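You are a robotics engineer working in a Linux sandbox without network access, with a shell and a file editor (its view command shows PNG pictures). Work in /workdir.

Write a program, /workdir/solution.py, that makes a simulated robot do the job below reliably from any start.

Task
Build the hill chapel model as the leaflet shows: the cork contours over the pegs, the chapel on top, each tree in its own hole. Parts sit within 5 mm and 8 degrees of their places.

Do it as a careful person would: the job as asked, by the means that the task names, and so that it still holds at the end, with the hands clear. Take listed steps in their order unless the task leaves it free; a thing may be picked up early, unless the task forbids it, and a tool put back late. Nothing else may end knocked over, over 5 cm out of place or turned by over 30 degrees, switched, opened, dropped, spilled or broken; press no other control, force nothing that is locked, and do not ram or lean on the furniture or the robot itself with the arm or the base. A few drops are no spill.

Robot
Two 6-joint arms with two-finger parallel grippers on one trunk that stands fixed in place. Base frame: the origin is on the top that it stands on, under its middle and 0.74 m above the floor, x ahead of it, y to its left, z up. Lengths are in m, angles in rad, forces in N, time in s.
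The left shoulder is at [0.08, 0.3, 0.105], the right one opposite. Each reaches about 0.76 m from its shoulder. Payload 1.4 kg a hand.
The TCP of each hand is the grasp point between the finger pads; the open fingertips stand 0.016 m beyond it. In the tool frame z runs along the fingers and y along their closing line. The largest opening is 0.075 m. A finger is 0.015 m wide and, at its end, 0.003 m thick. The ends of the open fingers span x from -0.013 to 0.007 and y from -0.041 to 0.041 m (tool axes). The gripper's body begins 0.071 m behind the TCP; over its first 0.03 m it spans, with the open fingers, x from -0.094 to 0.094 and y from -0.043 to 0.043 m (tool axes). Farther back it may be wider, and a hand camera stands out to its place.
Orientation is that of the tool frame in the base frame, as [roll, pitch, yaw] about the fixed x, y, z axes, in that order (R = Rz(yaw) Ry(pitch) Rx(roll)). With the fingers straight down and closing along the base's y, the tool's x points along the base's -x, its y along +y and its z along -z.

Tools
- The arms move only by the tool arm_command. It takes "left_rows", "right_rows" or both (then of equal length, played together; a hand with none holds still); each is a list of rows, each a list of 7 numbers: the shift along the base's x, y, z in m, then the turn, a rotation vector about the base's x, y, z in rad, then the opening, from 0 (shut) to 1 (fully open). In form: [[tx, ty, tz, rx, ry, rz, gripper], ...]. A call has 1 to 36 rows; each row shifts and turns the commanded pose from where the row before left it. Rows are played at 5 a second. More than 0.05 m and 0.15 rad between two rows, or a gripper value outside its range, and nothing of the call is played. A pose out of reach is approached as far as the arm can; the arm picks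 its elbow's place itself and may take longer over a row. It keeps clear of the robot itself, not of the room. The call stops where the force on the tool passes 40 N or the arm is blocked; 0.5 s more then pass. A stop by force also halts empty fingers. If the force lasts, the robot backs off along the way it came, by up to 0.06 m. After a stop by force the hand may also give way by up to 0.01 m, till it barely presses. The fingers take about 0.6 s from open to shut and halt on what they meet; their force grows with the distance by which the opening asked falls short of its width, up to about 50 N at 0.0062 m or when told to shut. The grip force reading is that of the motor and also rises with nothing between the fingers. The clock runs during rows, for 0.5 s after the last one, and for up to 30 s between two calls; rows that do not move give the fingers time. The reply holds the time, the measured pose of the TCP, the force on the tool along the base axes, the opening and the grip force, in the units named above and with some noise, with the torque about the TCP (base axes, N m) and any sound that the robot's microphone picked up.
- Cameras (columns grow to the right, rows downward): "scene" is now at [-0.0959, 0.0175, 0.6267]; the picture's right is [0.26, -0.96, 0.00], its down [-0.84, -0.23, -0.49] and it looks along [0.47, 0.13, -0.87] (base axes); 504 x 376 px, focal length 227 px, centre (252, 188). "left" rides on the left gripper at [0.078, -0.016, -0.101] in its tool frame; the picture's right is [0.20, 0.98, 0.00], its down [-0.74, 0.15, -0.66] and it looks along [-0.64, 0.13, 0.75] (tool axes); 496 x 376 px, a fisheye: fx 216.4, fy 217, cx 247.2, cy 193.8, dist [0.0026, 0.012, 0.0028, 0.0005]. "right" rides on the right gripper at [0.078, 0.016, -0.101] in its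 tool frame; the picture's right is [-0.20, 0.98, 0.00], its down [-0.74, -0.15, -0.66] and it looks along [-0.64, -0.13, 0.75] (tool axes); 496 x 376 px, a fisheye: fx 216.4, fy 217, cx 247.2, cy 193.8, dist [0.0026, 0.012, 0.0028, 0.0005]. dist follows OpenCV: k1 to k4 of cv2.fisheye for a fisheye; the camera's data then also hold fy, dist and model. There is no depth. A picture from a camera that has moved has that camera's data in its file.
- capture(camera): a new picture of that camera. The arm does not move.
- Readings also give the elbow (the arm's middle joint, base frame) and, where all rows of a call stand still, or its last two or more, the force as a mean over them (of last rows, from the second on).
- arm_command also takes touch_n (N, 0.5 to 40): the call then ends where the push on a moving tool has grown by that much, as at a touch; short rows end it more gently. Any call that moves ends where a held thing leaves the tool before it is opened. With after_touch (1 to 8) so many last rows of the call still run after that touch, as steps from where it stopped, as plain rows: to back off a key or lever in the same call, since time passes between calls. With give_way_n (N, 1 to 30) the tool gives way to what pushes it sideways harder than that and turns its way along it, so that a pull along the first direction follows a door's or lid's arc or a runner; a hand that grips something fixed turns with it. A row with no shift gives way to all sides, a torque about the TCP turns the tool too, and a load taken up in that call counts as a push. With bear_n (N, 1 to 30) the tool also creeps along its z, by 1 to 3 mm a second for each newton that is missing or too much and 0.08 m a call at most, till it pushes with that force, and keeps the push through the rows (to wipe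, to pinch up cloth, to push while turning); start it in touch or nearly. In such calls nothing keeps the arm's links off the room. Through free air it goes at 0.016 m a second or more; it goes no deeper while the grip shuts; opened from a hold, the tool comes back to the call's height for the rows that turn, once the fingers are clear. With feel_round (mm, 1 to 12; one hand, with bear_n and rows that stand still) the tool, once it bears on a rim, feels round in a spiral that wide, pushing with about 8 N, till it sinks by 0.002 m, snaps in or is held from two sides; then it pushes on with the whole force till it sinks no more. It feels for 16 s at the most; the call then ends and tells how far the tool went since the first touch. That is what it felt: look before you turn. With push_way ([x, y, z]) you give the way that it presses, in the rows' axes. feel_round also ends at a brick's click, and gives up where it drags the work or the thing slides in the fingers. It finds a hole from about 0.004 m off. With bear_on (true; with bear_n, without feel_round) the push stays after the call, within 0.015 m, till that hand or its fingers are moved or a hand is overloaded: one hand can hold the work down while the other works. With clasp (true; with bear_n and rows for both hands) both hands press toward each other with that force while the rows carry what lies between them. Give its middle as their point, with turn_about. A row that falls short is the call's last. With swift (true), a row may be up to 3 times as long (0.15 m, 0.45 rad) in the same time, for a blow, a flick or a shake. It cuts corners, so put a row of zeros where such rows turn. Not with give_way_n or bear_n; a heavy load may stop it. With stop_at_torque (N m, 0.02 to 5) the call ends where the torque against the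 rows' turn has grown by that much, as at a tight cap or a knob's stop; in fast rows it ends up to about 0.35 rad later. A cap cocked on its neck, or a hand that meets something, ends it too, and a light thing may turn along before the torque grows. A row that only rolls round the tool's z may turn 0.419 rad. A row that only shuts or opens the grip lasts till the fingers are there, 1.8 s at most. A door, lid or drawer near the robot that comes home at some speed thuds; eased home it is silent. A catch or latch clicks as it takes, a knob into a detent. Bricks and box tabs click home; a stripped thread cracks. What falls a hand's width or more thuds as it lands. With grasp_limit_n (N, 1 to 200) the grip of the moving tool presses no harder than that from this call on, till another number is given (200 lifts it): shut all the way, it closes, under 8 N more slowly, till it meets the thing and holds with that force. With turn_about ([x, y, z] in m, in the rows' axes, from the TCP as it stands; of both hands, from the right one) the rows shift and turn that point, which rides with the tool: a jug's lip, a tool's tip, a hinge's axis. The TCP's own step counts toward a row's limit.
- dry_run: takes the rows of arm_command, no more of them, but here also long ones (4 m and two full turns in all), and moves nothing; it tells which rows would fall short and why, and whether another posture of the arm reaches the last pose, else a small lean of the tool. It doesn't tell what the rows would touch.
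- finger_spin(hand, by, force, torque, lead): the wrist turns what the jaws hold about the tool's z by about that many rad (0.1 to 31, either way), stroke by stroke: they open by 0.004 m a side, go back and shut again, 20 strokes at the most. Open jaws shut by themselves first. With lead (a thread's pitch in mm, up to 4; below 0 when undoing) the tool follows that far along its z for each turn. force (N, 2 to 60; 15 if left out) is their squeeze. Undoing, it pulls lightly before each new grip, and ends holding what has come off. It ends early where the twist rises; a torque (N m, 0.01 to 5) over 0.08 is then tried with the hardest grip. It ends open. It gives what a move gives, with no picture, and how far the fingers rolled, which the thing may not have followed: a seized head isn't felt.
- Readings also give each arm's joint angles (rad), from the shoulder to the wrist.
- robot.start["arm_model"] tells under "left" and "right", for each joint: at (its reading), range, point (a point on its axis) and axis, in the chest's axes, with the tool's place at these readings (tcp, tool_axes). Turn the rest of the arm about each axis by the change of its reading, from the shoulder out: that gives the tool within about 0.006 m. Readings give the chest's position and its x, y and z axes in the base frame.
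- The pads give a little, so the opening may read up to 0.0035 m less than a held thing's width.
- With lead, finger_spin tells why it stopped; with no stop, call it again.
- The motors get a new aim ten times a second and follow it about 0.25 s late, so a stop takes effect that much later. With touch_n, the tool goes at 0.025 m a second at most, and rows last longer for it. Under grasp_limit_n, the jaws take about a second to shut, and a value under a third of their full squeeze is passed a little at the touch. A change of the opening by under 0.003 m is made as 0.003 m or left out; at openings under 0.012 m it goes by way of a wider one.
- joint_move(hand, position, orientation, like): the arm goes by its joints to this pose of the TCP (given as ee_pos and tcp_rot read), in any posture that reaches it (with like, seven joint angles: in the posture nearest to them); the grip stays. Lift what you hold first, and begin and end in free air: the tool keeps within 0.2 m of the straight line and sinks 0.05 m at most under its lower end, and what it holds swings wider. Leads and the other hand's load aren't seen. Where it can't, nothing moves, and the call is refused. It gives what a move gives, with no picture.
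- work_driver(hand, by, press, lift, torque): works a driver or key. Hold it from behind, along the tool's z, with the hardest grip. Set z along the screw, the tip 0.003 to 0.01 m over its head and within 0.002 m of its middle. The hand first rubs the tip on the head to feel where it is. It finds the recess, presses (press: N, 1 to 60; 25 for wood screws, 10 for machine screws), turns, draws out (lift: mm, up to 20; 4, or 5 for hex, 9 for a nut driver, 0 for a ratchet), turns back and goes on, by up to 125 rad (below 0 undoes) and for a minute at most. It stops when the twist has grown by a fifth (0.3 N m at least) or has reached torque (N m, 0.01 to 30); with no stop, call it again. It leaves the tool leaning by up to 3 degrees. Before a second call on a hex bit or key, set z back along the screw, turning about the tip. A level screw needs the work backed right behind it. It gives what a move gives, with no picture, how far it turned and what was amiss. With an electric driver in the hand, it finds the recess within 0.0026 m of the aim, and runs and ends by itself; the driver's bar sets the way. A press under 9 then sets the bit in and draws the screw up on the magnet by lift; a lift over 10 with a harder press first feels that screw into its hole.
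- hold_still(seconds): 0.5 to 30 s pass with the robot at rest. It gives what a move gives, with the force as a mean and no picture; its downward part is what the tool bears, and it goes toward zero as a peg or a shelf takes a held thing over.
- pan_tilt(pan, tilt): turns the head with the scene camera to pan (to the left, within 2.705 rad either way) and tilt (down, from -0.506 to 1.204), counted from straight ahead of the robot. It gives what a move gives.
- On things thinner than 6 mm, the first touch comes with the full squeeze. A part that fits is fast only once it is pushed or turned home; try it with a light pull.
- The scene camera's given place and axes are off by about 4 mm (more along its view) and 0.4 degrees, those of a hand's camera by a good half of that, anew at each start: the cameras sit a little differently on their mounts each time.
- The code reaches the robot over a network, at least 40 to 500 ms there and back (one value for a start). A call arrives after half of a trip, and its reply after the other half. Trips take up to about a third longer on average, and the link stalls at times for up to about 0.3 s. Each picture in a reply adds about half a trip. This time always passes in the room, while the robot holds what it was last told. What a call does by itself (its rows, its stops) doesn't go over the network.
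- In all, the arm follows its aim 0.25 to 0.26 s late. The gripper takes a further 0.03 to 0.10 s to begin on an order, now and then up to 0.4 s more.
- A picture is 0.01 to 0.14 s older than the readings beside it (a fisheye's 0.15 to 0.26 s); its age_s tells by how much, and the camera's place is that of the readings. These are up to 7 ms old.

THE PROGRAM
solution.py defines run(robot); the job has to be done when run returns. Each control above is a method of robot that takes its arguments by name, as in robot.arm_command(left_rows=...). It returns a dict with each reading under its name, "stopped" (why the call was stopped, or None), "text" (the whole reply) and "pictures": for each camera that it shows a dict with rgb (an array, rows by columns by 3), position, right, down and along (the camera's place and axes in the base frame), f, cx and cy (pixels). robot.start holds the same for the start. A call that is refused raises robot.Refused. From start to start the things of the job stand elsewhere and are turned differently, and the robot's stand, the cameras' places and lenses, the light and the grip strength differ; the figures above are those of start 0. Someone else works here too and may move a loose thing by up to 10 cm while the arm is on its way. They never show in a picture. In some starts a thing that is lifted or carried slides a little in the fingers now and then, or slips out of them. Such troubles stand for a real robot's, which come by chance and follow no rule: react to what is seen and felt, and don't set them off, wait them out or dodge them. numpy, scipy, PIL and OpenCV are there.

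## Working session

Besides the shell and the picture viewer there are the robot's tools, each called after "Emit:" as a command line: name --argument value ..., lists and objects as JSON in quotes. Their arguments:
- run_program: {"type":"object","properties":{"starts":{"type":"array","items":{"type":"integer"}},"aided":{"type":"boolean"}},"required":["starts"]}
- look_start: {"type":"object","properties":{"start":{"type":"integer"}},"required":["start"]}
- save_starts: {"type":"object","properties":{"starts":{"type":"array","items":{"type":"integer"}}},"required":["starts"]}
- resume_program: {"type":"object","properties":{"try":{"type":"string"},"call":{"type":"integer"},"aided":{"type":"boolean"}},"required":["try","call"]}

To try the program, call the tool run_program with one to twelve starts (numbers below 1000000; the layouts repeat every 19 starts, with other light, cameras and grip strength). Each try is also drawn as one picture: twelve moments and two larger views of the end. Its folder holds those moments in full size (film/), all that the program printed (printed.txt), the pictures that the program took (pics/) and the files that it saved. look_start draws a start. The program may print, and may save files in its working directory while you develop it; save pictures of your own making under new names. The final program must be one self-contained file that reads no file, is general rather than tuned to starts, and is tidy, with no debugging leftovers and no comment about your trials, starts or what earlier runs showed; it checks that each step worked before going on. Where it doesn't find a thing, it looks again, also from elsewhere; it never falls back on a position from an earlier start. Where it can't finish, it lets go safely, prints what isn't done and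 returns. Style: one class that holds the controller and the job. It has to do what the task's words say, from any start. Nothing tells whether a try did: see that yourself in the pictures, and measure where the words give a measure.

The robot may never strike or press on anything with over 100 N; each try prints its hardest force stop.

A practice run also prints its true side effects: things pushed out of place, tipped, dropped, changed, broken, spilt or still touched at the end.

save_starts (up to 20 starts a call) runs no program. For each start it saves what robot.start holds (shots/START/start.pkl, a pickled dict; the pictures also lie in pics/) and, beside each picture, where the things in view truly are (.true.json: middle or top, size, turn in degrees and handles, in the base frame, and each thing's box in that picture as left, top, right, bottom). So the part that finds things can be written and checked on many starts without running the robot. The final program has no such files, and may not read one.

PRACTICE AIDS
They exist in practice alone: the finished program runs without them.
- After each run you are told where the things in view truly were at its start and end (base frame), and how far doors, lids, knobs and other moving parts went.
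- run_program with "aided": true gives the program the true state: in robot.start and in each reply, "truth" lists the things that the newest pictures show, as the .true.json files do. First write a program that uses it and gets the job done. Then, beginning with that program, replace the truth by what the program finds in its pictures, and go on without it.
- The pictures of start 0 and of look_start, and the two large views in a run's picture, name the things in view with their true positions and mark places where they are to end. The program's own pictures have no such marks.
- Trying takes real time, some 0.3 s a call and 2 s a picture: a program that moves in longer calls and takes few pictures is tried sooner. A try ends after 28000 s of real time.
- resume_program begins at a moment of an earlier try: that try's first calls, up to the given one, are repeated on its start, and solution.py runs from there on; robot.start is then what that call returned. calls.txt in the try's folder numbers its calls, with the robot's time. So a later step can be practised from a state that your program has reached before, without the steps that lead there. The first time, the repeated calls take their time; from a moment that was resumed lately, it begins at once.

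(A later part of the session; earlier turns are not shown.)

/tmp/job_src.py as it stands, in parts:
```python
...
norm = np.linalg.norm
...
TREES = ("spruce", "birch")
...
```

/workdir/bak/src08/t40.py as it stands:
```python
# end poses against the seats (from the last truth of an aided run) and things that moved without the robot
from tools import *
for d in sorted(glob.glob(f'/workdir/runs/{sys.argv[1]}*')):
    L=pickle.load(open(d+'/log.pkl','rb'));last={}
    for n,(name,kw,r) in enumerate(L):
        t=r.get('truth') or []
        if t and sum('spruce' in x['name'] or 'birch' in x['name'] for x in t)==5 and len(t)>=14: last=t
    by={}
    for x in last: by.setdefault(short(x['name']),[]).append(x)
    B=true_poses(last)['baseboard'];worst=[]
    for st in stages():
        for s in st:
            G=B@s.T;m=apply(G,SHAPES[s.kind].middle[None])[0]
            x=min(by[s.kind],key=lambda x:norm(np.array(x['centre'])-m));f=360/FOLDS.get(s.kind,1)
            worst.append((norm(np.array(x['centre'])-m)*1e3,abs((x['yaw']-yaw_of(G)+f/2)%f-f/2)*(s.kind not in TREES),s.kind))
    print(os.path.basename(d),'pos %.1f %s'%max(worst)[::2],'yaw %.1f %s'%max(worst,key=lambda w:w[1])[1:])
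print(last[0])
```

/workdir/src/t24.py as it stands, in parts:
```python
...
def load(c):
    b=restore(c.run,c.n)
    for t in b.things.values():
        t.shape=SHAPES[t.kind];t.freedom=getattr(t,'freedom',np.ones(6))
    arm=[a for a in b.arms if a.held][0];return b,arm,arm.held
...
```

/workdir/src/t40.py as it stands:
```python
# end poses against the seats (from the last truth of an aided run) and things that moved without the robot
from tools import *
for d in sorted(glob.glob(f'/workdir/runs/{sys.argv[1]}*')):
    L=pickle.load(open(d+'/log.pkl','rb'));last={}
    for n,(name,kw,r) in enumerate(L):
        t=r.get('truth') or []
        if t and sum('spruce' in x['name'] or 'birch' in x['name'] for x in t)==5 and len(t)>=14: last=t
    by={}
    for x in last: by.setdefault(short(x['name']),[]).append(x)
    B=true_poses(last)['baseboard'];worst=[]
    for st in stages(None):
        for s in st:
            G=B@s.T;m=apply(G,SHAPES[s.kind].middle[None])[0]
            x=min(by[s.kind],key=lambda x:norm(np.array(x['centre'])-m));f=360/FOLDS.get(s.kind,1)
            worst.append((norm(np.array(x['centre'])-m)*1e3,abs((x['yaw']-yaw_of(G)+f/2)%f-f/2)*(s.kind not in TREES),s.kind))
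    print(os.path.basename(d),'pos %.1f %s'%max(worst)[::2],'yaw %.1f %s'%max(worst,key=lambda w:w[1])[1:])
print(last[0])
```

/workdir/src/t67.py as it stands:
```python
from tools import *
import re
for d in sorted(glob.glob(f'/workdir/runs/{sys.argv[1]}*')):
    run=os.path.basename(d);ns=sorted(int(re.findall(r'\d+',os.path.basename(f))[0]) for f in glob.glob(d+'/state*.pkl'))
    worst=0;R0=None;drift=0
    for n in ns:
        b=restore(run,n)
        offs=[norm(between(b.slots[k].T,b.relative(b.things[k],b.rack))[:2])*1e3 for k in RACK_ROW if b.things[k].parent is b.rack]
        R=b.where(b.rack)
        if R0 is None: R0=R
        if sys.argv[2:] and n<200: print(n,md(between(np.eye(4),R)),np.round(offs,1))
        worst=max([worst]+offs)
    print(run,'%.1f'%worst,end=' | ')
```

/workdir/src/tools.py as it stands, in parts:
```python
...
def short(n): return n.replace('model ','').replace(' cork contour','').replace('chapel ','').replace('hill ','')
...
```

Emit:
run_program --starts '[166,172,153,144,145,146,148,149,150,151,152,154]' --aided true

```text
start 166: the program ran to its end; ended at 862 s after 498 calls; force stops 0; side effects: none; picture: runs/027_start166/film.png
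truly, at the start (base frame, m): hill model baseboard middle [0.461, -0.104, 0.046], turned 0.0 degrees; largest cork contour middle [0.773, -0.087, 0.005], turned 1.0 degrees; large cork contour middle [0.187, 0.006, 0.005], turned 37.0 degrees; medium cork contour middle [0.194, -0.188, 0.005], turned 0.0 degrees; small cork contour middle [0.72, -0.303, 0.005], turned 8.0 degrees; smallest cork contour middle [0.183, -0.296, 0.005], turned 12.0 degrees; model chapel nave middle [0.368, -0.303, 0.022], turned -7.0 degrees; model chapel tower middle [0.585, -0.303, 0.033], turned 4.0 degrees; model chapel spire middle [0.624, -0.178, 0.025], turned 8.0 degrees; model spruce middle [0.356, -0.235, 0.036], turned 0.0 degrees; model spruce middle [0.45, -0.235, 0.036], turned 0.0 degrees; model spruce middle [0.497, -0.235, 0.036], turned 0.0 degrees; model birch middle [0.403, -0.235, 0.029], turned 0.0 degrees; model birch middle [0.544, -0.235, 0.029], turned 0.0 degrees; hill chapel leaflet middle [0.724, 0.195, 0.133], turned -11.0 degrees
truly, at the end (base frame, m): hill model baseboard middle [0.461, -0.104, 0.046], turned 0.0 degrees; largest cork contour middle [0.465, -0.107, 0.035], turned 0.0 degrees; large cork contour middle [0.456, -0.1, 0.045], turned 0.0 degrees; medium cork contour middle [0.447, -0.094, 0.055], turned 0.0 degrees; small cork contour middle [0.44, -0.089, 0.065], turned 0.0 degrees; smallest cork contour middle [0.436, -0.086, 0.075], turned 0.0 degrees; model chapel nave middle [0.449, -0.086, 0.102], turned 0.0 degrees; model chapel tower middle [0.401, -0.085, 0.113], turned 0.0 degrees; model chapel spire middle [0.401, -0.085, 0.163], turned 0.0 degrees; model spruce middle [0.536, -0.073, 0.072], turned 44.0 degrees; model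 spruce middle [0.512, -0.135, 0.072], turned 14.0 degrees; model spruce middle [0.562, -0.111, 0.062], turned -17.0 degrees; model birch middle [0.471, -0.17, 0.055], turned 15.0 degrees; model birch middle [0.405, -0.147, 0.065], turned 74.0 degrees
The model is built.
wall 1845 sim 862 cpu 150 calls 498

start 172: the program ran to its end; ended at 978 s after 543 calls; force stops 0; side effects: none; picture: runs/027_start172/film.png
truly, at the start (base frame, m): hill model baseboard middle [0.474, -0.081, 0.046], turned 3.0 degrees; largest cork contour middle [0.762, -0.079, 0.005], turned -5.0 degrees; large cork contour middle [0.216, -0.03, 0.005], turned -13.0 degrees; medium cork contour middle [0.193, -0.202, 0.005], turned 1.0 degrees; small cork contour middle [0.743, -0.236, 0.005], turned 3.0 degrees; smallest cork contour middle [0.233, -0.311, 0.005], turned 2.0 degrees; model chapel nave middle [0.352, -0.302, 0.022], turned 7.0 degrees; model chapel tower middle [0.433, -0.306, 0.033], turned -5.0 degrees; model chapel spire middle [0.611, -0.229, 0.025], turned 1.0 degrees; model spruce middle [0.356, -0.235, 0.036], turned 0.0 degrees; model spruce middle [0.45, -0.235, 0.036], turned 0.0 degrees; model spruce middle [0.497, -0.235, 0.036], turned 0.0 degrees; model birch middle [0.403, -0.235, 0.029], turned 0.0 degrees; model birch middle [0.544, -0.235, 0.029], turned 0.0 degrees; hill chapel leaflet middle [0.557, 0.231, 0.133], turned -20.0 degrees; masking tape middle [-0.11, 0.31, 0.013], turned 0.0 degrees
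truly, at the end (base frame, m): hill model baseboard middle [0.474, -0.081, 0.046], turned 3.0 degrees; largest cork contour middle [0.478, -0.084, 0.035], turned 3.0 degrees; large cork contour middle [0.469, -0.077, 0.045], turned 3.0 degrees; medium cork contour middle [0.46, -0.072, 0.055], turned 3.0 degrees; small cork contour middle [0.453, -0.068, 0.065], turned 3.0 degrees; smallest cork contour middle [0.448, -0.065, 0.075], turned 3.0 degrees; model chapel nave middle [0.461, -0.064, 0.102], turned 3.0 degrees; model chapel tower middle [0.414, -0.066, 0.113], turned 3.0 degrees; model chapel spire middle [0.413, -0.066, 0.163], turned 3.0 degrees; model spruce middle [0.547, -0.046, 0.072], turned -11.0 degrees; model spruce middle [0.526, -0.11, 0.072], turned 19.0 degrees; model spruce middle [0.577, -0.082, 0.062], turned 50.0 degrees; model birch middle [0.488, -0.148, 0.055], turned 35.0 degrees; model birch middle [0.421, -0.127, 0.065], turned 78.0 degrees; hill chapel leaflet middle [0.557, 0.231, 0.133], turned -20.0 degrees
The model is built.
wall 2224 sim 978 cpu 226 calls 543

start 153: the program ran to its end; ended at 842 s after 472 calls; force stops 0; side effects: none; picture: runs/027_start153/film.png
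truly, at the start (base frame, m): hill model baseboard middle [0.474, -0.081, 0.046], turned 3.0 degrees; largest cork contour middle [0.762, -0.079, 0.005], turned -5.0 degrees; large cork contour middle [0.216, -0.03, 0.005], turned -13.0 degrees; medium cork contour middle [0.193, -0.202, 0.005], turned 1.0 degrees; small cork contour middle [0.743, -0.236, 0.005], turned 3.0 degrees; smallest cork contour middle [0.233, -0.311, 0.005], turned 2.0 degrees; model chapel nave middle [0.352, -0.302, 0.022], turned 7.0 degrees; model chapel tower middle [0.433, -0.306, 0.033], turned -5.0 degrees; model chapel spire middle [0.611, -0.229, 0.025], turned 1.0 degrees; model spruce middle [0.356, -0.235, 0.036], turned 0.0 degrees; model spruce middle [0.45, -0.235, 0.036], turned 0.0 degrees; model spruce middle [0.497, -0.235, 0.036], turned 0.0 degrees; model birch middle [0.403, -0.235, 0.029], turned 0.0 degrees; model birch middle [0.544, -0.235, 0.029], turned 0.0 degrees; hill chapel leaflet middle [0.557, 0.231, 0.133], turned -20.0 degrees; masking tape middle [-0.11, 0.31, 0.013], turned 0.0 degrees
truly, at the end (base frame, m): hill model baseboard middle [0.474, -0.081, 0.046], turned 3.0 degrees; largest cork contour middle [0.479, -0.084, 0.035], turned 3.0 degrees; large cork contour middle [0.469, -0.078, 0.045], turned 3.0 degrees; medium cork contour middle [0.459, -0.072, 0.055], turned 3.0 degrees; small cork contour middle [0.453, -0.068, 0.065], turned 3.0 degrees; smallest cork contour middle [0.448, -0.065, 0.075], turned 3.0 degrees; model chapel nave middle [0.461, -0.064, 0.102], turned 3.0 degrees; model chapel tower middle [0.413, -0.067, 0.113], turned 3.0 degrees; model chapel spire middle [0.413, -0.066, 0.163], turned 3.0 degrees; model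 spruce middle [0.547, -0.047, 0.072], turned -11.0 degrees; model spruce middle [0.527, -0.11, 0.072], turned 18.0 degrees; model spruce middle [0.575, -0.082, 0.062], turned 18.0 degrees; model birch middle [0.489, -0.147, 0.055], turned 17.0 degrees; model birch middle [0.42, -0.128, 0.065], turned 78.0 degrees; hill chapel leaflet middle [0.557, 0.231, 0.133], turned -20.0 degrees
The model is built.
wall 1875 sim 842 cpu 155 calls 472

start 144: the program ran to its end; ended at 645 s after 387 calls; force stops 0; side effects: none; picture: runs/027_start144/film.png
truly, at the start (base frame, m): hill model baseboard middle [0.371, 0.241, 0.046], turned 41.0 degrees; largest cork contour middle [0.562, 0.518, 0.005], turned 39.0 degrees; large cork contour middle [0.145, 0.083, 0.005], turned 41.0 degrees; medium cork contour middle [0.228, -0.048, 0.005], turned 51.0 degrees; small cork contour middle [0.667, 0.346, 0.005], turned 66.0 degrees; smallest cork contour middle [0.387, -0.059, 0.005], turned 47.0 degrees; model chapel nave middle [0.475, 0.046, 0.022], turned 68.0 degrees; model chapel tower middle [0.594, 0.256, 0.033], turned 42.0 degrees; model chapel spire middle [0.585, 0.186, 0.025], turned 69.0 degrees; model spruce middle [0.418, 0.086, 0.036], turned 45.0 degrees; model spruce middle [0.484, 0.152, 0.036], turned 45.0 degrees; model spruce middle [0.518, 0.185, 0.036], turned 45.0 degrees; model birch middle [0.451, 0.119, 0.029], turned 45.0 degrees; hill chapel leaflet middle [0.367, 0.638, 0.133], turned 42.0 degrees
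truly, at the end (base frame, m): hill model baseboard middle [0.371, 0.241, 0.046], turned 41.0 degrees; largest cork contour middle [0.377, 0.242, 0.035], turned 42.0 degrees; large cork contour middle [0.365, 0.241, 0.045], turned 42.0 degrees; medium cork contour middle [0.354, 0.239, 0.055], turned 41.0 degrees; small cork contour middle [0.346, 0.238, 0.065], turned 41.0 degrees; smallest cork contour middle [0.341, 0.238, 0.075], turned 41.0 degrees; model chapel nave middle [0.35, 0.248, 0.102], turned 41.0 degrees; model chapel tower middle [0.315, 0.215, 0.113], turned 41.0 degrees; model chapel spire middle [0.315, 0.215, 0.163], turned 42.0 degrees; model spruce middle [0.45, 0.304, 0.062], turned 72.0 degrees; model spruce middle [0.407, 0.314, 0.072], turned 130.0 degrees; model spruce middle [0.431, 0.251, 0.072], turned -4.0 degrees; model birch middle [0.359, 0.172, 0.065], turned 26.0 degrees; model birch middle [0.424, 0.199, 0.055], turned 71.0 degrees
The model is built.
wall 1432 sim 645 cpu 109 calls 387

start 145: the program ran to its end; ended at 611 s after 372 calls; force stops 0; side effects: none; picture: runs/027_start145/film.png
truly, at the start (base frame, m): hill model baseboard middle [0.398, 0.274, 0.046], turned 60.0 degrees; largest cork contour middle [0.573, 0.525, 0.005], turned 44.0 degrees; large cork contour middle [0.144, 0.11, 0.005], turned 27.0 degrees; medium cork contour middle [0.27, 0.003, 0.005], turned 42.0 degrees; small cork contour middle [0.655, 0.353, 0.005], turned 13.0 degrees; smallest cork contour middle [0.31, -0.102, 0.005], turned 47.0 degrees; model chapel nave middle [0.505, 0.038, 0.022], turned 49.0 degrees; model chapel tower middle [0.542, 0.104, 0.033], turned 38.0 degrees; model chapel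 spire middle [0.613, 0.191, 0.025], turned 55.0 degrees; model spruce middle [0.418, 0.086, 0.036], turned 45.0 degrees; model spruce middle [0.484, 0.152, 0.036], turned 45.0 degrees; model spruce middle [0.518, 0.185, 0.036], turned 45.0 degrees; model birch middle [0.451, 0.119, 0.029], turned 45.0 degrees; model birch middle [0.551, 0.219, 0.029], turned 45.0 degrees; hill chapel leaflet middle [0.299, 0.622, 0.133], turned 23.0 degrees
truly, at the end (base frame, m): hill model baseboard middle [0.398, 0.274, 0.046], turned 60.0 degrees; largest cork contour middle [0.403, 0.276, 0.035], turned 60.0 degrees; large cork contour middle [0.392, 0.271, 0.045], turned 59.0 degrees; medium cork contour middle [0.382, 0.266, 0.055], turned 59.0 degrees; small cork contour middle [0.375, 0.263, 0.065], turned 59.0 degrees; smallest cork contour middle [0.37, 0.261, 0.075], turned 59.0 degrees; model chapel nave middle [0.377, 0.272, 0.102], turned 59.0 degrees; model chapel tower middle [0.352, 0.231, 0.113], turned 59.0 degrees; model chapel spire middle [0.353, 0.231, 0.163], turned 58.0 degrees; model spruce middle [0.41, 0.353, 0.072], turned 14.0 degrees; model spruce middle [0.455, 0.359, 0.062], turned 73.0 degrees; model spruce middle [0.451, 0.3, 0.072], turned 29.0 degrees; model birch middle [0.407, 0.203, 0.065], turned 44.0 degrees; model birch middle [0.462, 0.249, 0.055], turned 74.0 degrees; hill chapel leaflet middle [0.299, 0.622, 0.133], turned 23.0 degrees
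The model is built.
wall 1398 sim 611 cpu 93 calls 372

start 146: the program ran to its end; ended at 658 s after 342 calls; force stops 0; side effects: none; picture: runs/027_start146/film.png
truly, at the start (base frame, m): hill model baseboard middle [0.371, 0.242, 0.046], turned 50.0 degrees; largest cork contour middle [0.536, 0.472, 0.005], turned 46.0 degrees; large cork contour middle [0.166, 0.084, 0.005], turned 41.0 degrees; medium cork contour middle [0.248, -0.041, 0.005], turned 44.0 degrees; small cork contour middle [0.721, 0.315, 0.005], turned 36.0 degrees; smallest cork contour middle [0.37, -0.077, 0.005], turned 50.0 degrees; model chapel nave middle [0.478, 0.033, 0.022], turned 24.0 degrees; model chapel tower middle [0.548, 0.125, 0.033], turned 29.0 degrees; model chapel spire middle [0.603, 0.17, 0.025], turned 34.0 degrees; model spruce middle [0.418, 0.086, 0.036], turned 45.0 degrees; model spruce middle [0.484, 0.152, 0.036], turned 45.0 degrees; model spruce middle [0.518, 0.185, 0.036], turned 45.0 degrees; model birch middle [0.451, 0.119, 0.029], turned 45.0 degrees; model birch middle [0.551, 0.219, 0.029], turned 45.0 degrees; hill chapel leaflet middle [0.309, 0.63, 0.133], turned 22.0 degrees
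truly, at the end (base frame, m): hill model baseboard middle [0.371, 0.242, 0.046], turned 50.0 degrees; largest cork contour middle [0.377, 0.243, 0.035], turned 50.0 degrees; large cork contour middle [0.365, 0.24, 0.045], turned 50.0 degrees; medium cork contour middle [0.355, 0.238, 0.055], turned 50.0 degrees; small cork contour middle [0.347, 0.235, 0.065], turned 50.0 degrees; smallest cork contour middle [0.342, 0.234, 0.075], turned 50.0 degrees; model chapel nave middle [0.35, 0.244, 0.102], turned 50.0 degrees; model chapel tower middle [0.319, 0.207, 0.113], turned 50.0 degrees; model chapel spire middle [0.319, 0.207, 0.163], turned 51.0 degrees; model spruce middle [0.428, 0.26, 0.072], turned 81.0 degrees; model spruce middle [0.442, 0.315, 0.062], turned 96.0 degrees; model spruce middle [0.396, 0.319, 0.072], turned 50.0 degrees; model birch middle [0.368, 0.172, 0.065], turned 35.0 degrees; model birch middle [0.43, 0.206, 0.055], turned 65.0 degrees; hill chapel leaflet middle [0.309, 0.63, 0.133], turned 22.0 degrees
The model is built.
wall 1380 sim 658 cpu 104 calls 342

start 148: the program ran to its end; ended at 695 s after 329 calls; force stops 0; side effects: none; picture: runs/027_start148/film.png
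truly, at the start (base frame, m): hill model baseboard middle [0.376, 0.252, 0.046], turned 46.0 degrees; largest cork contour middle [0.589, 0.509, 0.005], turned 39.0 degrees; large cork contour middle [0.132, 0.111, 0.005], turned 64.0 degrees; medium cork contour middle [0.267, -0.006, 0.005], turned 46.0 degrees; small cork contour middle [0.688, 0.3, 0.005], turned 75.0 degrees; smallest cork contour middle [0.371, -0.045, 0.005], turned 50.0 degrees; model chapel nave middle [0.476, 0.037, 0.022], turned 26.0 degrees; model chapel tower middle [0.586, 0.114, 0.033], turned 42.0 degrees; model chapel spire middle [0.615, 0.154, 0.025], turned 49.0 degrees; model spruce middle [0.418, 0.086, 0.036], turned 45.0 degrees; model spruce middle [0.484, 0.152, 0.036], turned 45.0 degrees; model spruce middle [0.518, 0.185, 0.036], turned 45.0 degrees; model birch middle [0.451, 0.119, 0.029], turned 45.0 degrees; model birch middle [0.551, 0.219, 0.029], turned 45.0 degrees; hill chapel leaflet middle [0.378, 0.625, 0.133], turned 36.0 degrees
truly, at the end (base frame, m): hill model baseboard middle [0.376, 0.252, 0.046], turned 46.0 degrees; largest cork contour middle [0.381, 0.253, 0.035], turned 46.0 degrees; large cork contour middle [0.369, 0.251, 0.045], turned 46.0 degrees; medium cork contour middle [0.359, 0.249, 0.055], turned 46.0 degrees; small cork contour middle [0.351, 0.247, 0.065], turned 46.0 degrees; smallest cork contour middle [0.346, 0.246, 0.075], turned 46.0 degrees; model chapel nave middle [0.355, 0.256, 0.102], turned 46.0 degrees; model chapel tower middle [0.321, 0.222, 0.113], turned 46.0 degrees; model chapel spire middle [0.321, 0.222, 0.163], turned 46.0 degrees; model spruce middle [0.434, 0.266, 0.072], turned 77.0 degrees; model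 spruce middle [0.451, 0.321, 0.062], turned 122.0 degrees; model spruce middle [0.406, 0.328, 0.072], turned 121.0 degrees; model birch middle [0.369, 0.182, 0.065], turned 31.0 degrees; model birch middle [0.432, 0.214, 0.055], turned 61.0 degrees; hill chapel leaflet middle [0.378, 0.625, 0.133], turned 36.0 degrees
The model is built.
wall 1463 sim 695 cpu 91 calls 329

start 149: the program ran to its end; ended at 649 s after 359 calls; force stops 0; side effects: none; picture: runs/027_start149/film.png
truly, at the start (base frame, m): hill model baseboard middle [0.393, 0.239, 0.046], turned 43.0 degrees; largest cork contour middle [0.562, 0.44, 0.005], turned 40.0 degrees; large cork contour middle [0.117, 0.133, 0.005], turned 38.0 degrees; medium cork contour middle [0.244, 0.03, 0.005], turned 58.0 degrees; small cork contour middle [0.657, 0.254, 0.005], turned 51.0 degrees; smallest cork contour middle [0.312, -0.117, 0.005], turned 41.0 degrees; model chapel nave middle [0.459, 0.009, 0.022], turned 68.0 degrees; model chapel tower middle [0.523, 0.101, 0.033], turned 25.0 degrees; model chapel spire middle [0.601, 0.151, 0.025], turned 66.0 degrees; model spruce middle [0.418, 0.086, 0.036], turned 45.0 degrees; model spruce middle [0.484, 0.152, 0.036], turned 45.0 degrees; model spruce middle [0.518, 0.185, 0.036], turned 45.0 degrees; model birch middle [0.451, 0.119, 0.029], turned 45.0 degrees; model birch middle [0.551, 0.219, 0.029], turned 45.0 degrees; hill chapel leaflet middle [0.39, 0.637, 0.133], turned 29.0 degrees
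truly, at the end (base frame, m): hill model baseboard middle [0.393, 0.239, 0.046], turned 43.0 degrees; largest cork contour middle [0.399, 0.24, 0.035], turned 43.0 degrees; large cork contour middle [0.387, 0.238, 0.045], turned 43.0 degrees; medium cork contour middle [0.376, 0.236, 0.055], turned 43.0 degrees; small cork contour middle [0.368, 0.235, 0.065], turned 42.0 degrees; smallest cork contour middle [0.362, 0.234, 0.075], turned 43.0 degrees; model chapel nave middle [0.372, 0.244, 0.102], turned 43.0 degrees; model chapel tower middle [0.337, 0.211, 0.113], turned 42.0 degrees; model chapel spire middle [0.337, 0.212, 0.163], turned 42.0 degrees; model spruce middle [0.451, 0.25, 0.072], turned 72.0 degrees; model spruce middle [0.427, 0.312, 0.072], turned 118.0 degrees; model spruce middle [0.472, 0.303, 0.062], turned 42.0 degrees; model birch middle [0.381, 0.169, 0.065], turned 27.0 degrees; model birch middle [0.447, 0.197, 0.055], turned 58.0 degrees
The model is built.
wall 1423 sim 649 cpu 91 calls 359

start 150: the program ran to its end; ended at 796 s after 376 calls; force stops 0; side effects: none; picture: runs/027_start150/film.png
truly, at the start (base frame, m): hill model baseboard middle [0.396, 0.266, 0.046], turned 59.0 degrees; largest cork contour middle [0.564, 0.509, 0.005], turned 31.0 degrees; large cork contour middle [0.129, 0.116, 0.005], turned 14.0 degrees; medium cork contour middle [0.286, -0.004, 0.005], turned 47.0 degrees; small cork contour middle [0.662, 0.263, 0.005], turned 61.0 degrees; smallest cork contour middle [0.369, -0.078, 0.005], turned 44.0 degrees; model chapel nave middle [0.437, 0.02, 0.022], turned 44.0 degrees; model chapel tower middle [0.561, 0.112, 0.033], turned 17.0 degrees; model chapel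 spire middle [0.615, 0.149, 0.025], turned 59.0 degrees; model spruce middle [0.418, 0.086, 0.036], turned 45.0 degrees; model spruce middle [0.484, 0.152, 0.036], turned 45.0 degrees; model spruce middle [0.518, 0.185, 0.036], turned 45.0 degrees; model birch middle [0.451, 0.119, 0.029], turned 45.0 degrees; model birch middle [0.551, 0.219, 0.029], turned 45.0 degrees; hill chapel leaflet middle [0.283, 0.638, 0.133], turned 32.0 degrees
truly, at the end (base frame, m): hill model baseboard middle [0.396, 0.266, 0.046], turned 59.0 degrees; largest cork contour middle [0.401, 0.268, 0.035], turned 59.0 degrees; large cork contour middle [0.39, 0.264, 0.045], turned 59.0 degrees; medium cork contour middle [0.38, 0.259, 0.055], turned 59.0 degrees; small cork contour middle [0.373, 0.256, 0.065], turned 59.0 degrees; smallest cork contour middle [0.368, 0.254, 0.075], turned 59.0 degrees; model chapel nave middle [0.374, 0.265, 0.102], turned 59.0 degrees; model chapel tower middle [0.35, 0.224, 0.113], turned 59.0 degrees; model chapel spire middle [0.35, 0.224, 0.163], turned 58.0 degrees; model spruce middle [0.449, 0.293, 0.072], turned 89.0 degrees; model spruce middle [0.408, 0.346, 0.072], turned 73.0 degrees; model spruce middle [0.454, 0.349, 0.062], turned 104.0 degrees; model birch middle [0.404, 0.196, 0.065], turned 43.0 degrees; model birch middle [0.46, 0.241, 0.055], turned 74.0 degrees; hill chapel leaflet middle [0.283, 0.638, 0.133], turned 32.0 degrees
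The model is built.
wall 1632 sim 795 cpu 103 calls 376

start 151: the program ran to its end; ended at 667 s after 362 calls; force stops 0; side effects: none; picture: runs/027_start151/film.png
truly, at the start (base frame, m): hill model baseboard middle [0.403, 0.266, 0.046], turned 54.0 degrees; largest cork contour middle [0.542, 0.547, 0.005], turned 39.0 degrees; large cork contour middle [0.128, 0.141, 0.005], turned 26.0 degrees; medium cork contour middle [0.266, -0.005, 0.005], turned 44.0 degrees; small cork contour middle [0.667, 0.367, 0.005], turned 73.0 degrees; smallest cork contour middle [0.302, -0.107, 0.005], turned 44.0 degrees; model chapel nave middle [0.47, 0.028, 0.022], turned 30.0 degrees; model chapel tower middle [0.583, 0.245, 0.033], turned 38.0 degrees; model chapel spire middle [0.607, 0.15, 0.025], turned 30.0 degrees; model spruce middle [0.418, 0.086, 0.036], turned 45.0 degrees; model spruce middle [0.484, 0.152, 0.036], turned 45.0 degrees; model spruce middle [0.518, 0.185, 0.036], turned 45.0 degrees; model birch middle [0.451, 0.119, 0.029], turned 45.0 degrees; model birch middle [0.551, 0.219, 0.029], turned 45.0 degrees; hill chapel leaflet middle [0.345, 0.643, 0.133], turned 45.0 degrees
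truly, at the end (base frame, m): hill model baseboard middle [0.403, 0.266, 0.046], turned 54.0 degrees; largest cork contour middle [0.408, 0.268, 0.035], turned 53.0 degrees; large cork contour middle [0.397, 0.264, 0.045], turned 54.0 degrees; medium cork contour middle [0.387, 0.261, 0.055], turned 54.0 degrees; small cork contour middle [0.379, 0.258, 0.065], turned 54.0 degrees; smallest cork contour middle [0.374, 0.256, 0.075], turned 53.0 degrees; model chapel nave middle [0.381, 0.267, 0.102], turned 53.0 degrees; model chapel tower middle [0.353, 0.229, 0.113], turned 53.0 degrees; model chapel spire middle [0.353, 0.229, 0.163], turned 53.0 degrees; model spruce middle [0.422, 0.345, 0.072], turned 159.0 degrees; model spruce middle [0.469, 0.343, 0.062], turned 68.0 degrees; model spruce middle [0.459, 0.288, 0.072], turned 11.0 degrees; model birch middle [0.406, 0.195, 0.065], turned 38.0 degrees; model birch middle [0.464, 0.235, 0.055], turned 69.0 degrees
The model is built.
wall 1494 sim 667 cpu 97 calls 362

start 152: the program ran to its end; ended at 542 s after 318 calls; force stops 0; side effects: none; picture: runs/027_start152/film.png
truly, at the start (base frame, m): hill model baseboard middle [0.408, 0.264, 0.046], turned 41.0 degrees; largest cork contour middle [0.561, 0.481, 0.005], turned 46.0 degrees; large cork contour middle [0.155, 0.138, 0.005], turned 42.0 degrees; medium cork contour middle [0.255, -0.006, 0.005], turned 34.0 degrees; small cork contour middle [0.644, 0.345, 0.005], turned 53.0 degrees; smallest cork contour middle [0.308, -0.129, 0.005], turned 34.0 degrees; model chapel nave middle [0.481, 0.061, 0.022], turned 44.0 degrees; model chapel tower middle [0.572, 0.124, 0.033], turned 53.0 degrees; model chapel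 spire middle [0.632, 0.188, 0.025], turned 21.0 degrees; model spruce middle [0.418, 0.086, 0.036], turned 45.0 degrees; model spruce middle [0.484, 0.152, 0.036], turned 45.0 degrees; model spruce middle [0.518, 0.185, 0.036], turned 45.0 degrees; model birch middle [0.451, 0.119, 0.029], turned 45.0 degrees; model birch middle [0.551, 0.219, 0.029], turned 45.0 degrees; hill chapel leaflet middle [0.293, 0.569, 0.133], turned 31.0 degrees
truly, at the end (base frame, m): hill model baseboard middle [0.408, 0.264, 0.046], turned 41.0 degrees; largest cork contour middle [0.413, 0.265, 0.035], turned 41.0 degrees; large cork contour middle [0.402, 0.264, 0.045], turned 41.0 degrees; medium cork contour middle [0.39, 0.262, 0.055], turned 41.0 degrees; small cork contour middle [0.382, 0.261, 0.065], turned 41.0 degrees; smallest cork contour middle [0.377, 0.261, 0.075], turned 41.0 degrees; model chapel nave middle [0.387, 0.27, 0.102], turned 41.0 degrees; model chapel tower middle [0.351, 0.239, 0.113], turned 41.0 degrees; model chapel spire middle [0.351, 0.239, 0.163], turned 41.0 degrees; model spruce middle [0.488, 0.326, 0.062], turned 117.0 degrees; model spruce middle [0.467, 0.273, 0.072], turned 25.0 degrees; model spruce middle [0.444, 0.336, 0.072], turned 116.0 degrees; model birch middle [0.394, 0.195, 0.065], turned 26.0 degrees; model birch middle [0.46, 0.221, 0.055], turned 56.0 degrees; hill chapel leaflet middle [0.293, 0.569, 0.133], turned 31.0 degrees
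The model is built.
wall 1181 sim 542 cpu 84 calls 318

start 154: the program ran to its end; ended at 712 s after 370 calls; force stops 0; side effects: none; picture: runs/027_start154/film.png
truly, at the start (base frame, m): hill model baseboard middle [0.376, 0.259, 0.046], turned 55.0 degrees; largest cork contour middle [0.578, 0.471, 0.005], turned 54.0 degrees; large cork contour middle [0.119, 0.108, 0.005], turned 44.0 degrees; medium cork contour middle [0.252, 0.035, 0.005], turned 35.0 degrees; small cork contour middle [0.686, 0.317, 0.005], turned 76.0 degrees; smallest cork contour middle [0.391, -0.031, 0.005], turned 57.0 degrees; model chapel nave middle [0.505, 0.045, 0.022], turned 43.0 degrees; model chapel tower middle [0.552, 0.128, 0.033], turned 37.0 degrees; model chapel spire middle [0.63, 0.186, 0.025], turned 67.0 degrees; model spruce middle [0.418, 0.086, 0.036], turned 45.0 degrees; model spruce middle [0.484, 0.152, 0.036], turned 45.0 degrees; model spruce middle [0.518, 0.185, 0.036], turned 45.0 degrees; model birch middle [0.451, 0.119, 0.029], turned 45.0 degrees; model birch middle [0.551, 0.219, 0.029], turned 45.0 degrees; hill chapel leaflet middle [0.274, 0.599, 0.133], turned 22.0 degrees
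truly, at the end (base frame, m): hill model baseboard middle [0.322, 0.321, 0.046], turned 56.0 degrees; largest cork contour middle [0.328, 0.322, 0.035], turned 56.0 degrees; large cork contour middle [0.316, 0.319, 0.045], turned 56.0 degrees; medium cork contour middle [0.306, 0.314, 0.055], turned 56.0 degrees; small cork contour middle [0.298, 0.312, 0.065], turned 56.0 degrees; smallest cork contour middle [0.293, 0.31, 0.075], turned 56.0 degrees; model chapel nave middle [0.3, 0.321, 0.102], turned 56.0 degrees; model chapel tower middle [0.273, 0.282, 0.113], turned 56.0 degrees; model chapel spire middle [0.273, 0.282, 0.163], turned 56.0 degrees; model spruce middle [0.377, 0.344, 0.072], turned 86.0 degrees; model spruce middle [0.385, 0.4, 0.062], turned 131.0 degrees; model spruce middle [0.339, 0.399, 0.072], turned 131.0 degrees; model birch middle [0.326, 0.25, 0.065], turned 40.0 degrees; model birch middle [0.384, 0.291, 0.055], turned 71.0 degrees; hill chapel leaflet middle [0.274, 0.599, 0.133], turned 22.0 degrees
The model is built.
wall 1603 sim 712 cpu 152 calls 370
```

```bash
cd /workdir/src; export OMP_NUM_THREADS=1; ls ../runs | tail -13; python3 ev.py 027 800; python3 t40.py 027 2>&1 | cut -c1-100; python3 t67.py 027
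```

```text
026_start153
027_start144
027_start145
027_start146
027_start148
027_start149
027_start150
027_start151
027_start152
027_start153
027_start154
027_start166
027_start172
027_start144 [large] 32:relay large [small] 94:LOST small 94:approach! 94:find 104:drag 107:find 109:relay small [birch 1] 386:let_go 387:let_go
027_start145 [smallest] 108:relay smallest 111:upd(-13 0 1 1 -2 -2) 128:LOST smallest 128:approach! 128:find [birch 1] 371:let_go 372:let_go
027_start146 [small] 77:LOST small 77:approach! 77:find 79:relay small [birch 2] 255:LOST leaflet 262:find [birch 1] 341:let_go 342:let_go
027_start148 [small] 71:relay small [birch 1] 328:let_go 329:let_go
027_start149 [smallest] 111:relay smallest 114:upd(5 12 -0 -2 -1 -1) [birch 1] 358:let_go 359:let_go
027_start150 [large] 31:relay large 34:upd(-14 13 -7 -2 -0 -2) 35:right hand out of reach, approached as far as the  35:reach_in! 38:relay large [medium] 83:LOST medium 83:reach_in! 86:find [smallest] 137:upd(12 8 8 -0 2 1) [birch 1] 375:let_go 376:let_go
027_start151 [large] 36:relay large [smallest] 120:relay smallest [tower] 179:relay tower [birch 1] 361:let_go 362:let_go
027_start152 [smallest] 102:relay smallest 105:upd(2 15 1 -4 -1 1) [birch 1] 317:let_go 318:let_go
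027_start153 [largest] 9:relay small 27:relay spire 50:drag 53:find 62:drag 65:find [medium] 118:relay medium [smallest] 196:relay smallest [spruce 1] 402:NOPLAN [birch 2] 471:let_go 471:let_go
027_start154 [largest] 11:LOST baseboard 19:find 21:carry! 21:carry! 21:set_aside [small] 96:relay small [spire] 219:NOPLAN 219:relay spire 236:NOPLAN [birch 1] 369:let_go 370:let_go
027_start166 [largest] 9:relay spire 30:drag 33:find 35:relay small 57:drag 60:find 62:relay largest [smallest] 179:relay smallest [birch 2] 497:let_go 497:let_go
027_start172 [largest] 11:LOST largest 11:approach! 11:find 20:upd(2 -18 1 2 0 1) 34:LOST large 34:find 36:relay small 56:relay spire 80:drag 83:find 92:drag 95:find [medium] 145:relay medium 149:LOST medium 149:reach_in! 152:find [smallest] 200:relay smallest [spruce 3] 404:lower! [spruce 1] 441:NOPLAN [birch 2] 542:let_go 542:let_go
027_start144 pos 2.3 spruce yaw 1.0 largest
027_start145 pos 1.7 spruce yaw 2.0 spire
027_start146 pos 1.3 smallest yaw 1.0 spire
027_start148 pos 1.1 birch yaw 0.0 largest
027_start149 pos 1.0 spire yaw 1.0 small
027_start150 pos 1.0 smallest yaw 1.0 spire
027_start151 pos 1.5 spruce yaw 1.0 largest
027_start152 pos 1.0 birch yaw 0.0 largest
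027_start153 pos 1.1 spruce yaw 0.0 largest
027_start154 pos 1.5 spruce yaw 0.0 largest
027_start166 pos 1.7 birch yaw 0.0 largest
027_start172 pos 1.6 spruce yaw 0.0 largest
{'name': 'hill model baseboard', 'centre': [0.474, -0.081, 0.046], 'size': [0.25, 0.176, 0.092], 'ya
027_start144 0.5 | 027_start145 0.3 | 027_start146 0.3 | 027_start148 0.4 | 027_start149 0.4 | 027_start150 0.4 | 027_start151 0.4 | 027_start152 0.3 | 027_start153 0.3 | 027_start154 0.4 | 027_start166 0.4 | 027_start172 0.4 | 
```

```bash
cd /workdir/src; export OMP_NUM_THREADS=1; cat > t71.py <<'EOF'
# when did things move, by the truth of an aided run
from tools import *
for run in sys.argv[1:]:
    L=pickle.load(open(f'/workdir/runs/{run}/log.pkl','rb'));last={};print(run)
    for n,(name,kw,r) in enumerate(L[:160]):
        for x in r.get('truth') or []:
            k=short(x['name'])
            if k in TREES: continue
            c=np.array(x['centre'])
            if k in last and norm(c-last[k][1])>.004 and c[2]<.05 and abs(c[2]-last[k][1][2])<.002: print('  ',k,'calls',last[k][0],n,((c-last[k][1])*1e3).round(),x['yaw']-last[k][2])
            last[k]=(n,c,x['yaw'])
EOF
python3 t71.py 027_start154 027_start172; awk '$1>=9 && $1<=24' ../runs/027_start154/log.txt | cut -c1-170; echo; awk '$1>=31 && $1<=40' ../runs/027_start150/log.txt | cut -c1-200; echo;  awk '$1>=9 && $1<=36' ../runs/027_start172/log.txt | cut -c1-170
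```

```text
027_start154
   baseboard calls 9 10 [-54.  62.   0.] 1.0
027_start172
   largest calls 80 81 [ -37. -126.    0.] 19.0
   largest calls 92 93 [-20. -62.   0.] 13.0
   medium calls 147 148 [63. 72.  0.] -4.0
  9    26   look 0.89
  9    26   search tower 555.5 129.7 0.0 0.0 0.0 36.7  [1 1 0 0 0 1] 2s
  9    26   search spire 634.6 187.9 0.0 0.0 0.0 68.2  [1 1 0 0 0 1] 2s
  9    26   search nave 509.3 46.1 0.0 0.0 0.0 43.8  [1 1 0 0 0 1] 3s
  9    26 survey -> None
  9    26 mount largest largest at (0.000, 0.000)
  9    26   plan largest left at [-41.2   3.4  19.1] z [-0.  -0.3 -0.9] hard 1.0 spot None
  9    26   approach left largest
 10    37     travel left True [ 17.5  37.2  63.9  65.2 -16.1  53.1] err [ 0.3  3.8  4.  -1.   4.4  3.6]
 11    37     look 0.89 largest 320/348 LOST baseboard | upd 1.5 -1.3 0.1 -0.2 0.4 -0.1
 11    37   reach_in left largest
 12    41     glide -0.8 0.6 0.7 -0.2 0.1 0.0 F [1. 1. 2.] open 71.1
 13    41     look 0.90 largest 367/380 spruce 2 18/30 | upd -0.6 -1.4 1.0 0.1 0.0 0.0
 14    42     settle -1.2 2.5 1.1 -0.1 -0.0 0.2 => -0.9 0.8 0.1 -0.6 -0.2 -0.5 n 1 F [-2. -1. -0.]
 15    44     glide -1.1 0.6 0.6 -0.1 0.1 0.4 F [1. 2. 4.] open 71.1
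 15    44     settle -1.1 0.6 0.6 -0.1 0.1 0.4 => -1.1 0.6 0.6 -0.1 0.1 0.4 n 0 F [1. 2. 4.]
 15    44   pinch left largest
 17    47   glide -0.8 -4.7 -2.5 -0.2 0.6 -0.4 F [-1. -0. -4.] open 54.2
 17    47   put left largest at (0.000, 0.000)
 17    47     carry left largest at (0.000, 0.000)
 18    51       travel left True [-18.7 -11.1 104.2  66.2  -6.   16.2] err [  2.4  20.4 -12.6  11.   -9.6   4.1]
 19    51       look 0.91 largest 327/357 | upd -0.6 0.4 -0.2 -0.0 0.1 0.1
 19    51       find baseboard
 20    51         look 0.93 largest 43/53 | upd 0.7 0.0 0.4 0.0 0.0 -0.0
 21    51         look 0.91 largest 327/357 | upd 0.0 0.0 -0.0 0.0 0.0 0.0
 21    51         search baseboard 288.5 301.1 0.0 0.0 0.0 55.6  [1 1 0 0 0 1] 1s
 21    51     carry -> None
 21    51   put -> False
 21    51   put left largest at (0.000, 0.000)
 21    51     carry left largest at (0.000, 0.000)
 21    51     carry -> None
 21    51   put -> False
 21    51   set_aside left largest at (0.000, 0.000)
 21    51     put left
 21    51       carry left
 22    59         travel left True [-82.3  15.4  94.7  47.6  -5.8  12.5] err [-2.6 -7.9  0.7  7.3 -2.1 -3.9]
 23    59         look 0.95 largest 353/361 | upd 0.1 0.0 -0.1 0.0 0.0 0.1
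 23    59       lower left
 24    62         glide 0.3 0.6 -2.6 0.7 0.1 -0.1 F [-0.  0.  2.] open 54.2

 31    77     look 0.85 largest 205/230 | upd 2.0 -0.2 4.7 0.4 0.0 0.2 | off -0.1 -0.4 0.2 -0.2 -0.2 0.1
 31    77 mount large large at (0.000, 0.000)
 31    77   plan large right at [-3.4 31.7 19.1] z [ 0.3  0.  -0.9] hard 0.9 spot [177.   83.7]
 31    77   approach right large
 32    87     travel left True [ -0.5 -17.2  64.2  85.9   0.    0. ] err [ -2.6  -9.5  15.2 -11.    9.6  -7.4]
 33    94     travel right True [ 91.   37.5  62.6  75.3 -19.5  76.4] err [ 7.2 10.9 -9.4  9.1  1.8  5.3]
 34    94     look 0.92 large 296/309 | upd -13.6 13.3 -6.9 -1.9 -0.3 -1.9
 34    94   reach_in right large
 35    96     SOUND right hand out of reach, approached as far as the arm can: row 4 (row 4: the arm would meet the robot's body; short by 0.008 m and 0.017 rad)
 35    96     glide -6.4 -3.1 4.8 -0.4 0.2 -0.4 F [-1.  2.  1.] open 47.1
 35    96   reach_in -> False
 37   100   glide 3.1 -1.3 2.2 -0.2 0.0 0.2 F [ 2. -7. -3.] open 47.1
 38   100   look 0.93 large 304/323 | upd 0.3 0.2 0.4 -0.1 0.1 -0.1
 38   100   plan large left at [  2.5 -45.2  19. ] z [-0.3  0.  -1. ] hard 1.0 spot [177.   83.7]
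 38   100   approach left large
 39   111     travel right True [  0.5 -17.2  64.2  85.9   0.    0. ] err [ 13.4   6.5  -1.8  -8.  -12.   10.7]
 40   118     travel left True [-76.7 -10.4 121.3  66.3 -17.3  90.6] err [ -3.6  -5.8 -17.4   7.2   3.3  -5.7]

  9    25   look 0.89 large 37/125
  9    25   search tower 444.3 -302.6 0.0 0.0 0.0 -4.1  [1 1 0 0 0 1] 2s
  9    25   search spire 623.5 -225.7 0.0 0.0 0.0 1.4  [1 1 0 0 0 1] 2s
  9    25   search nave 362.0 -298.8 0.0 0.0 0.0 7.2  [1 1 0 0 0 1] 3s
  9    25 survey -> None
  9    25 mount largest largest at (0.000, 0.000)
  9    25   plan largest right at [-41.2  -4.3  19. ] z [ 0.   0.4 -0.9] hard 0.9 spot None
  9    25   approach right largest
 10    39     travel right True [ 71.9  -7.  121.5  40.8   0.9  -2.5] err [ 1.1 -1.   5.5 -0.1 -4.6  9.5]
 11    39     look 0.82 LOST largest | upd -4.6 2.1 0.2 -0.1 -0.3 0.2
 11    39   approach -> None
 11    39   find largest
 12    39     look 0.88 large 21/38 | upd 0.2 -0.2 0.1 0.0 0.0 0.0
 13    39     look 0.81 | upd -0.3 0.0 0.2 0.0 -0.0 0.0
 13    39     search largest False False False 4s
 14    47     travel right True [ 41.4  -6.7  97.9  78.   17.5 -58. ] err [ 0.3  1.   9.4 -3.3 -6.2 -1.2]
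 15    47     look 0.95 | upd -1.0 -0.6 -0.1 0.0 -0.1 0.2
 15    47     search largest False False False 6s
 16    58     travel right True [ 65.4  -7.2  98.   77.9 -15.4  52.6] err [-8.1 -3.9  4.7 -1.7  7.4 -8.8]
 17    58     look 0.85 large 29/69 | upd -0.9 -0.5 0.2 -0.0 -0.1 0.2
 17    58     search largest False False False 7s
 18    70     travel right True [  0.5 -17.2  64.2  85.9   0.    0. ] err [  9.   -4.1  26.4 -19.7 -11.9   9.6]
 19    74     travel left True [-70.4 -14.6 104.6  70.   -0.    0. ] err [ 5.9 -7.3  1.8  0.6 -6.9  6.3]
 20    74     look 0.83 large 26/81 | upd 2.2 -18.1 0.6 2.5 0.3 0.8
 20    74     search largest False False False 7s
 21    85     travel left True [-56.8  11.7  78.3  78.2  13.8 -52. ] err [-0.8 -6.   3.6 -0.8 -6.2  3.8]
 22    85     look 0.86 large 20/74 | upd -0.9 6.0 1.7 -0.6 0.2 -0.3
 22    85     search largest False False False 6s
 23    95     travel left True [ -0.7 -17.2  64.2  85.9   0.    0. ] err [ -3.   -2.7  16.3 -14.    4.4  -7.4]
 24    98     travel right True [ 31.6 -14.1 104.7  69.6   0.7  -2.4] err [-4.4  1.9 -4.1  0.9 -0.9  5.7]
 25    98     look 0.87 large 16/61 | upd 1.2 -0.6 0.3 0.0 0.2 -0.2
 25    98     search largest False False False 6s
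 26   108     travel right True [  0.5 -17.2  64.2  85.9   0.    0. ] err [ 0.1  0.6  7.4 -5.4 -1.   1.5]
 27   112     travel left True [-61.7 -12.3 102.2  80.   14.4 -55.8] err [-0.4 -4.6 -6.1  5.7 -3.9  5.6]
 28   112     look 0.85 large 8/29 | upd 0.7 0.2 1.2 0.0 0.1 0.4
 28   112     search largest False False False 6s
 29   121     travel left True [ -0.7 -17.2  64.2  85.9   0.    0. ] err [ 4.5 -4.5 17.7 -6.6 -3.1 -2.3]
 30   124     travel right True [35.3 10.1 81.6 68.5  0.5 -2.4] err [-7.5 -4.2 -9.6  8.7  5.7 -4.3]
 31   124     look 0.91 large 11/33 | upd 0.3 0.2 -0.3 -0.0 -0.0 -0.1
 31   124     search largest False False False 6s
 32   134     travel right True [  0.5 -17.2  64.2  85.9   0.    0. ] err [ 0.2  8.1 -2.8 -3.7 -0.8  0.2]
 33   138     travel left True [-30.1   6.4  86.2  68.5  -2.6   1.3] err [ -2.4  -1.4 -18.3  11.    5.1  -3.8]
 34   138     look 0.91 LOST large | upd 1.6 -0.9 0.8 -0.2 0.0 0.3
 34   138     search largest 732.7 -49.6 0.0 0.0 0.0 -4.9  [1 1 0 0 0 1] 5s
 34   138   find large
 35   138     look 0.93 largest 49/49 | upd -0.3 -1.0 0.6 -0.0 -0.1 -0.2
 36   138     look 0.91 largest 100/102 | upd 1.1 -0.1 -0.5 0.0 -0.0 0.1
 36   138     search large 196.4 -6.2 0.0 0.0 0.0 -12.8  [1 1 0 0 0 1] 3s
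 36   138   plan small right at [-6.4 25.7 16.9] z [ 0.8  0.  -0.6] hard 2.0 spot [415.   94.7]
 36   138   approach right small
```

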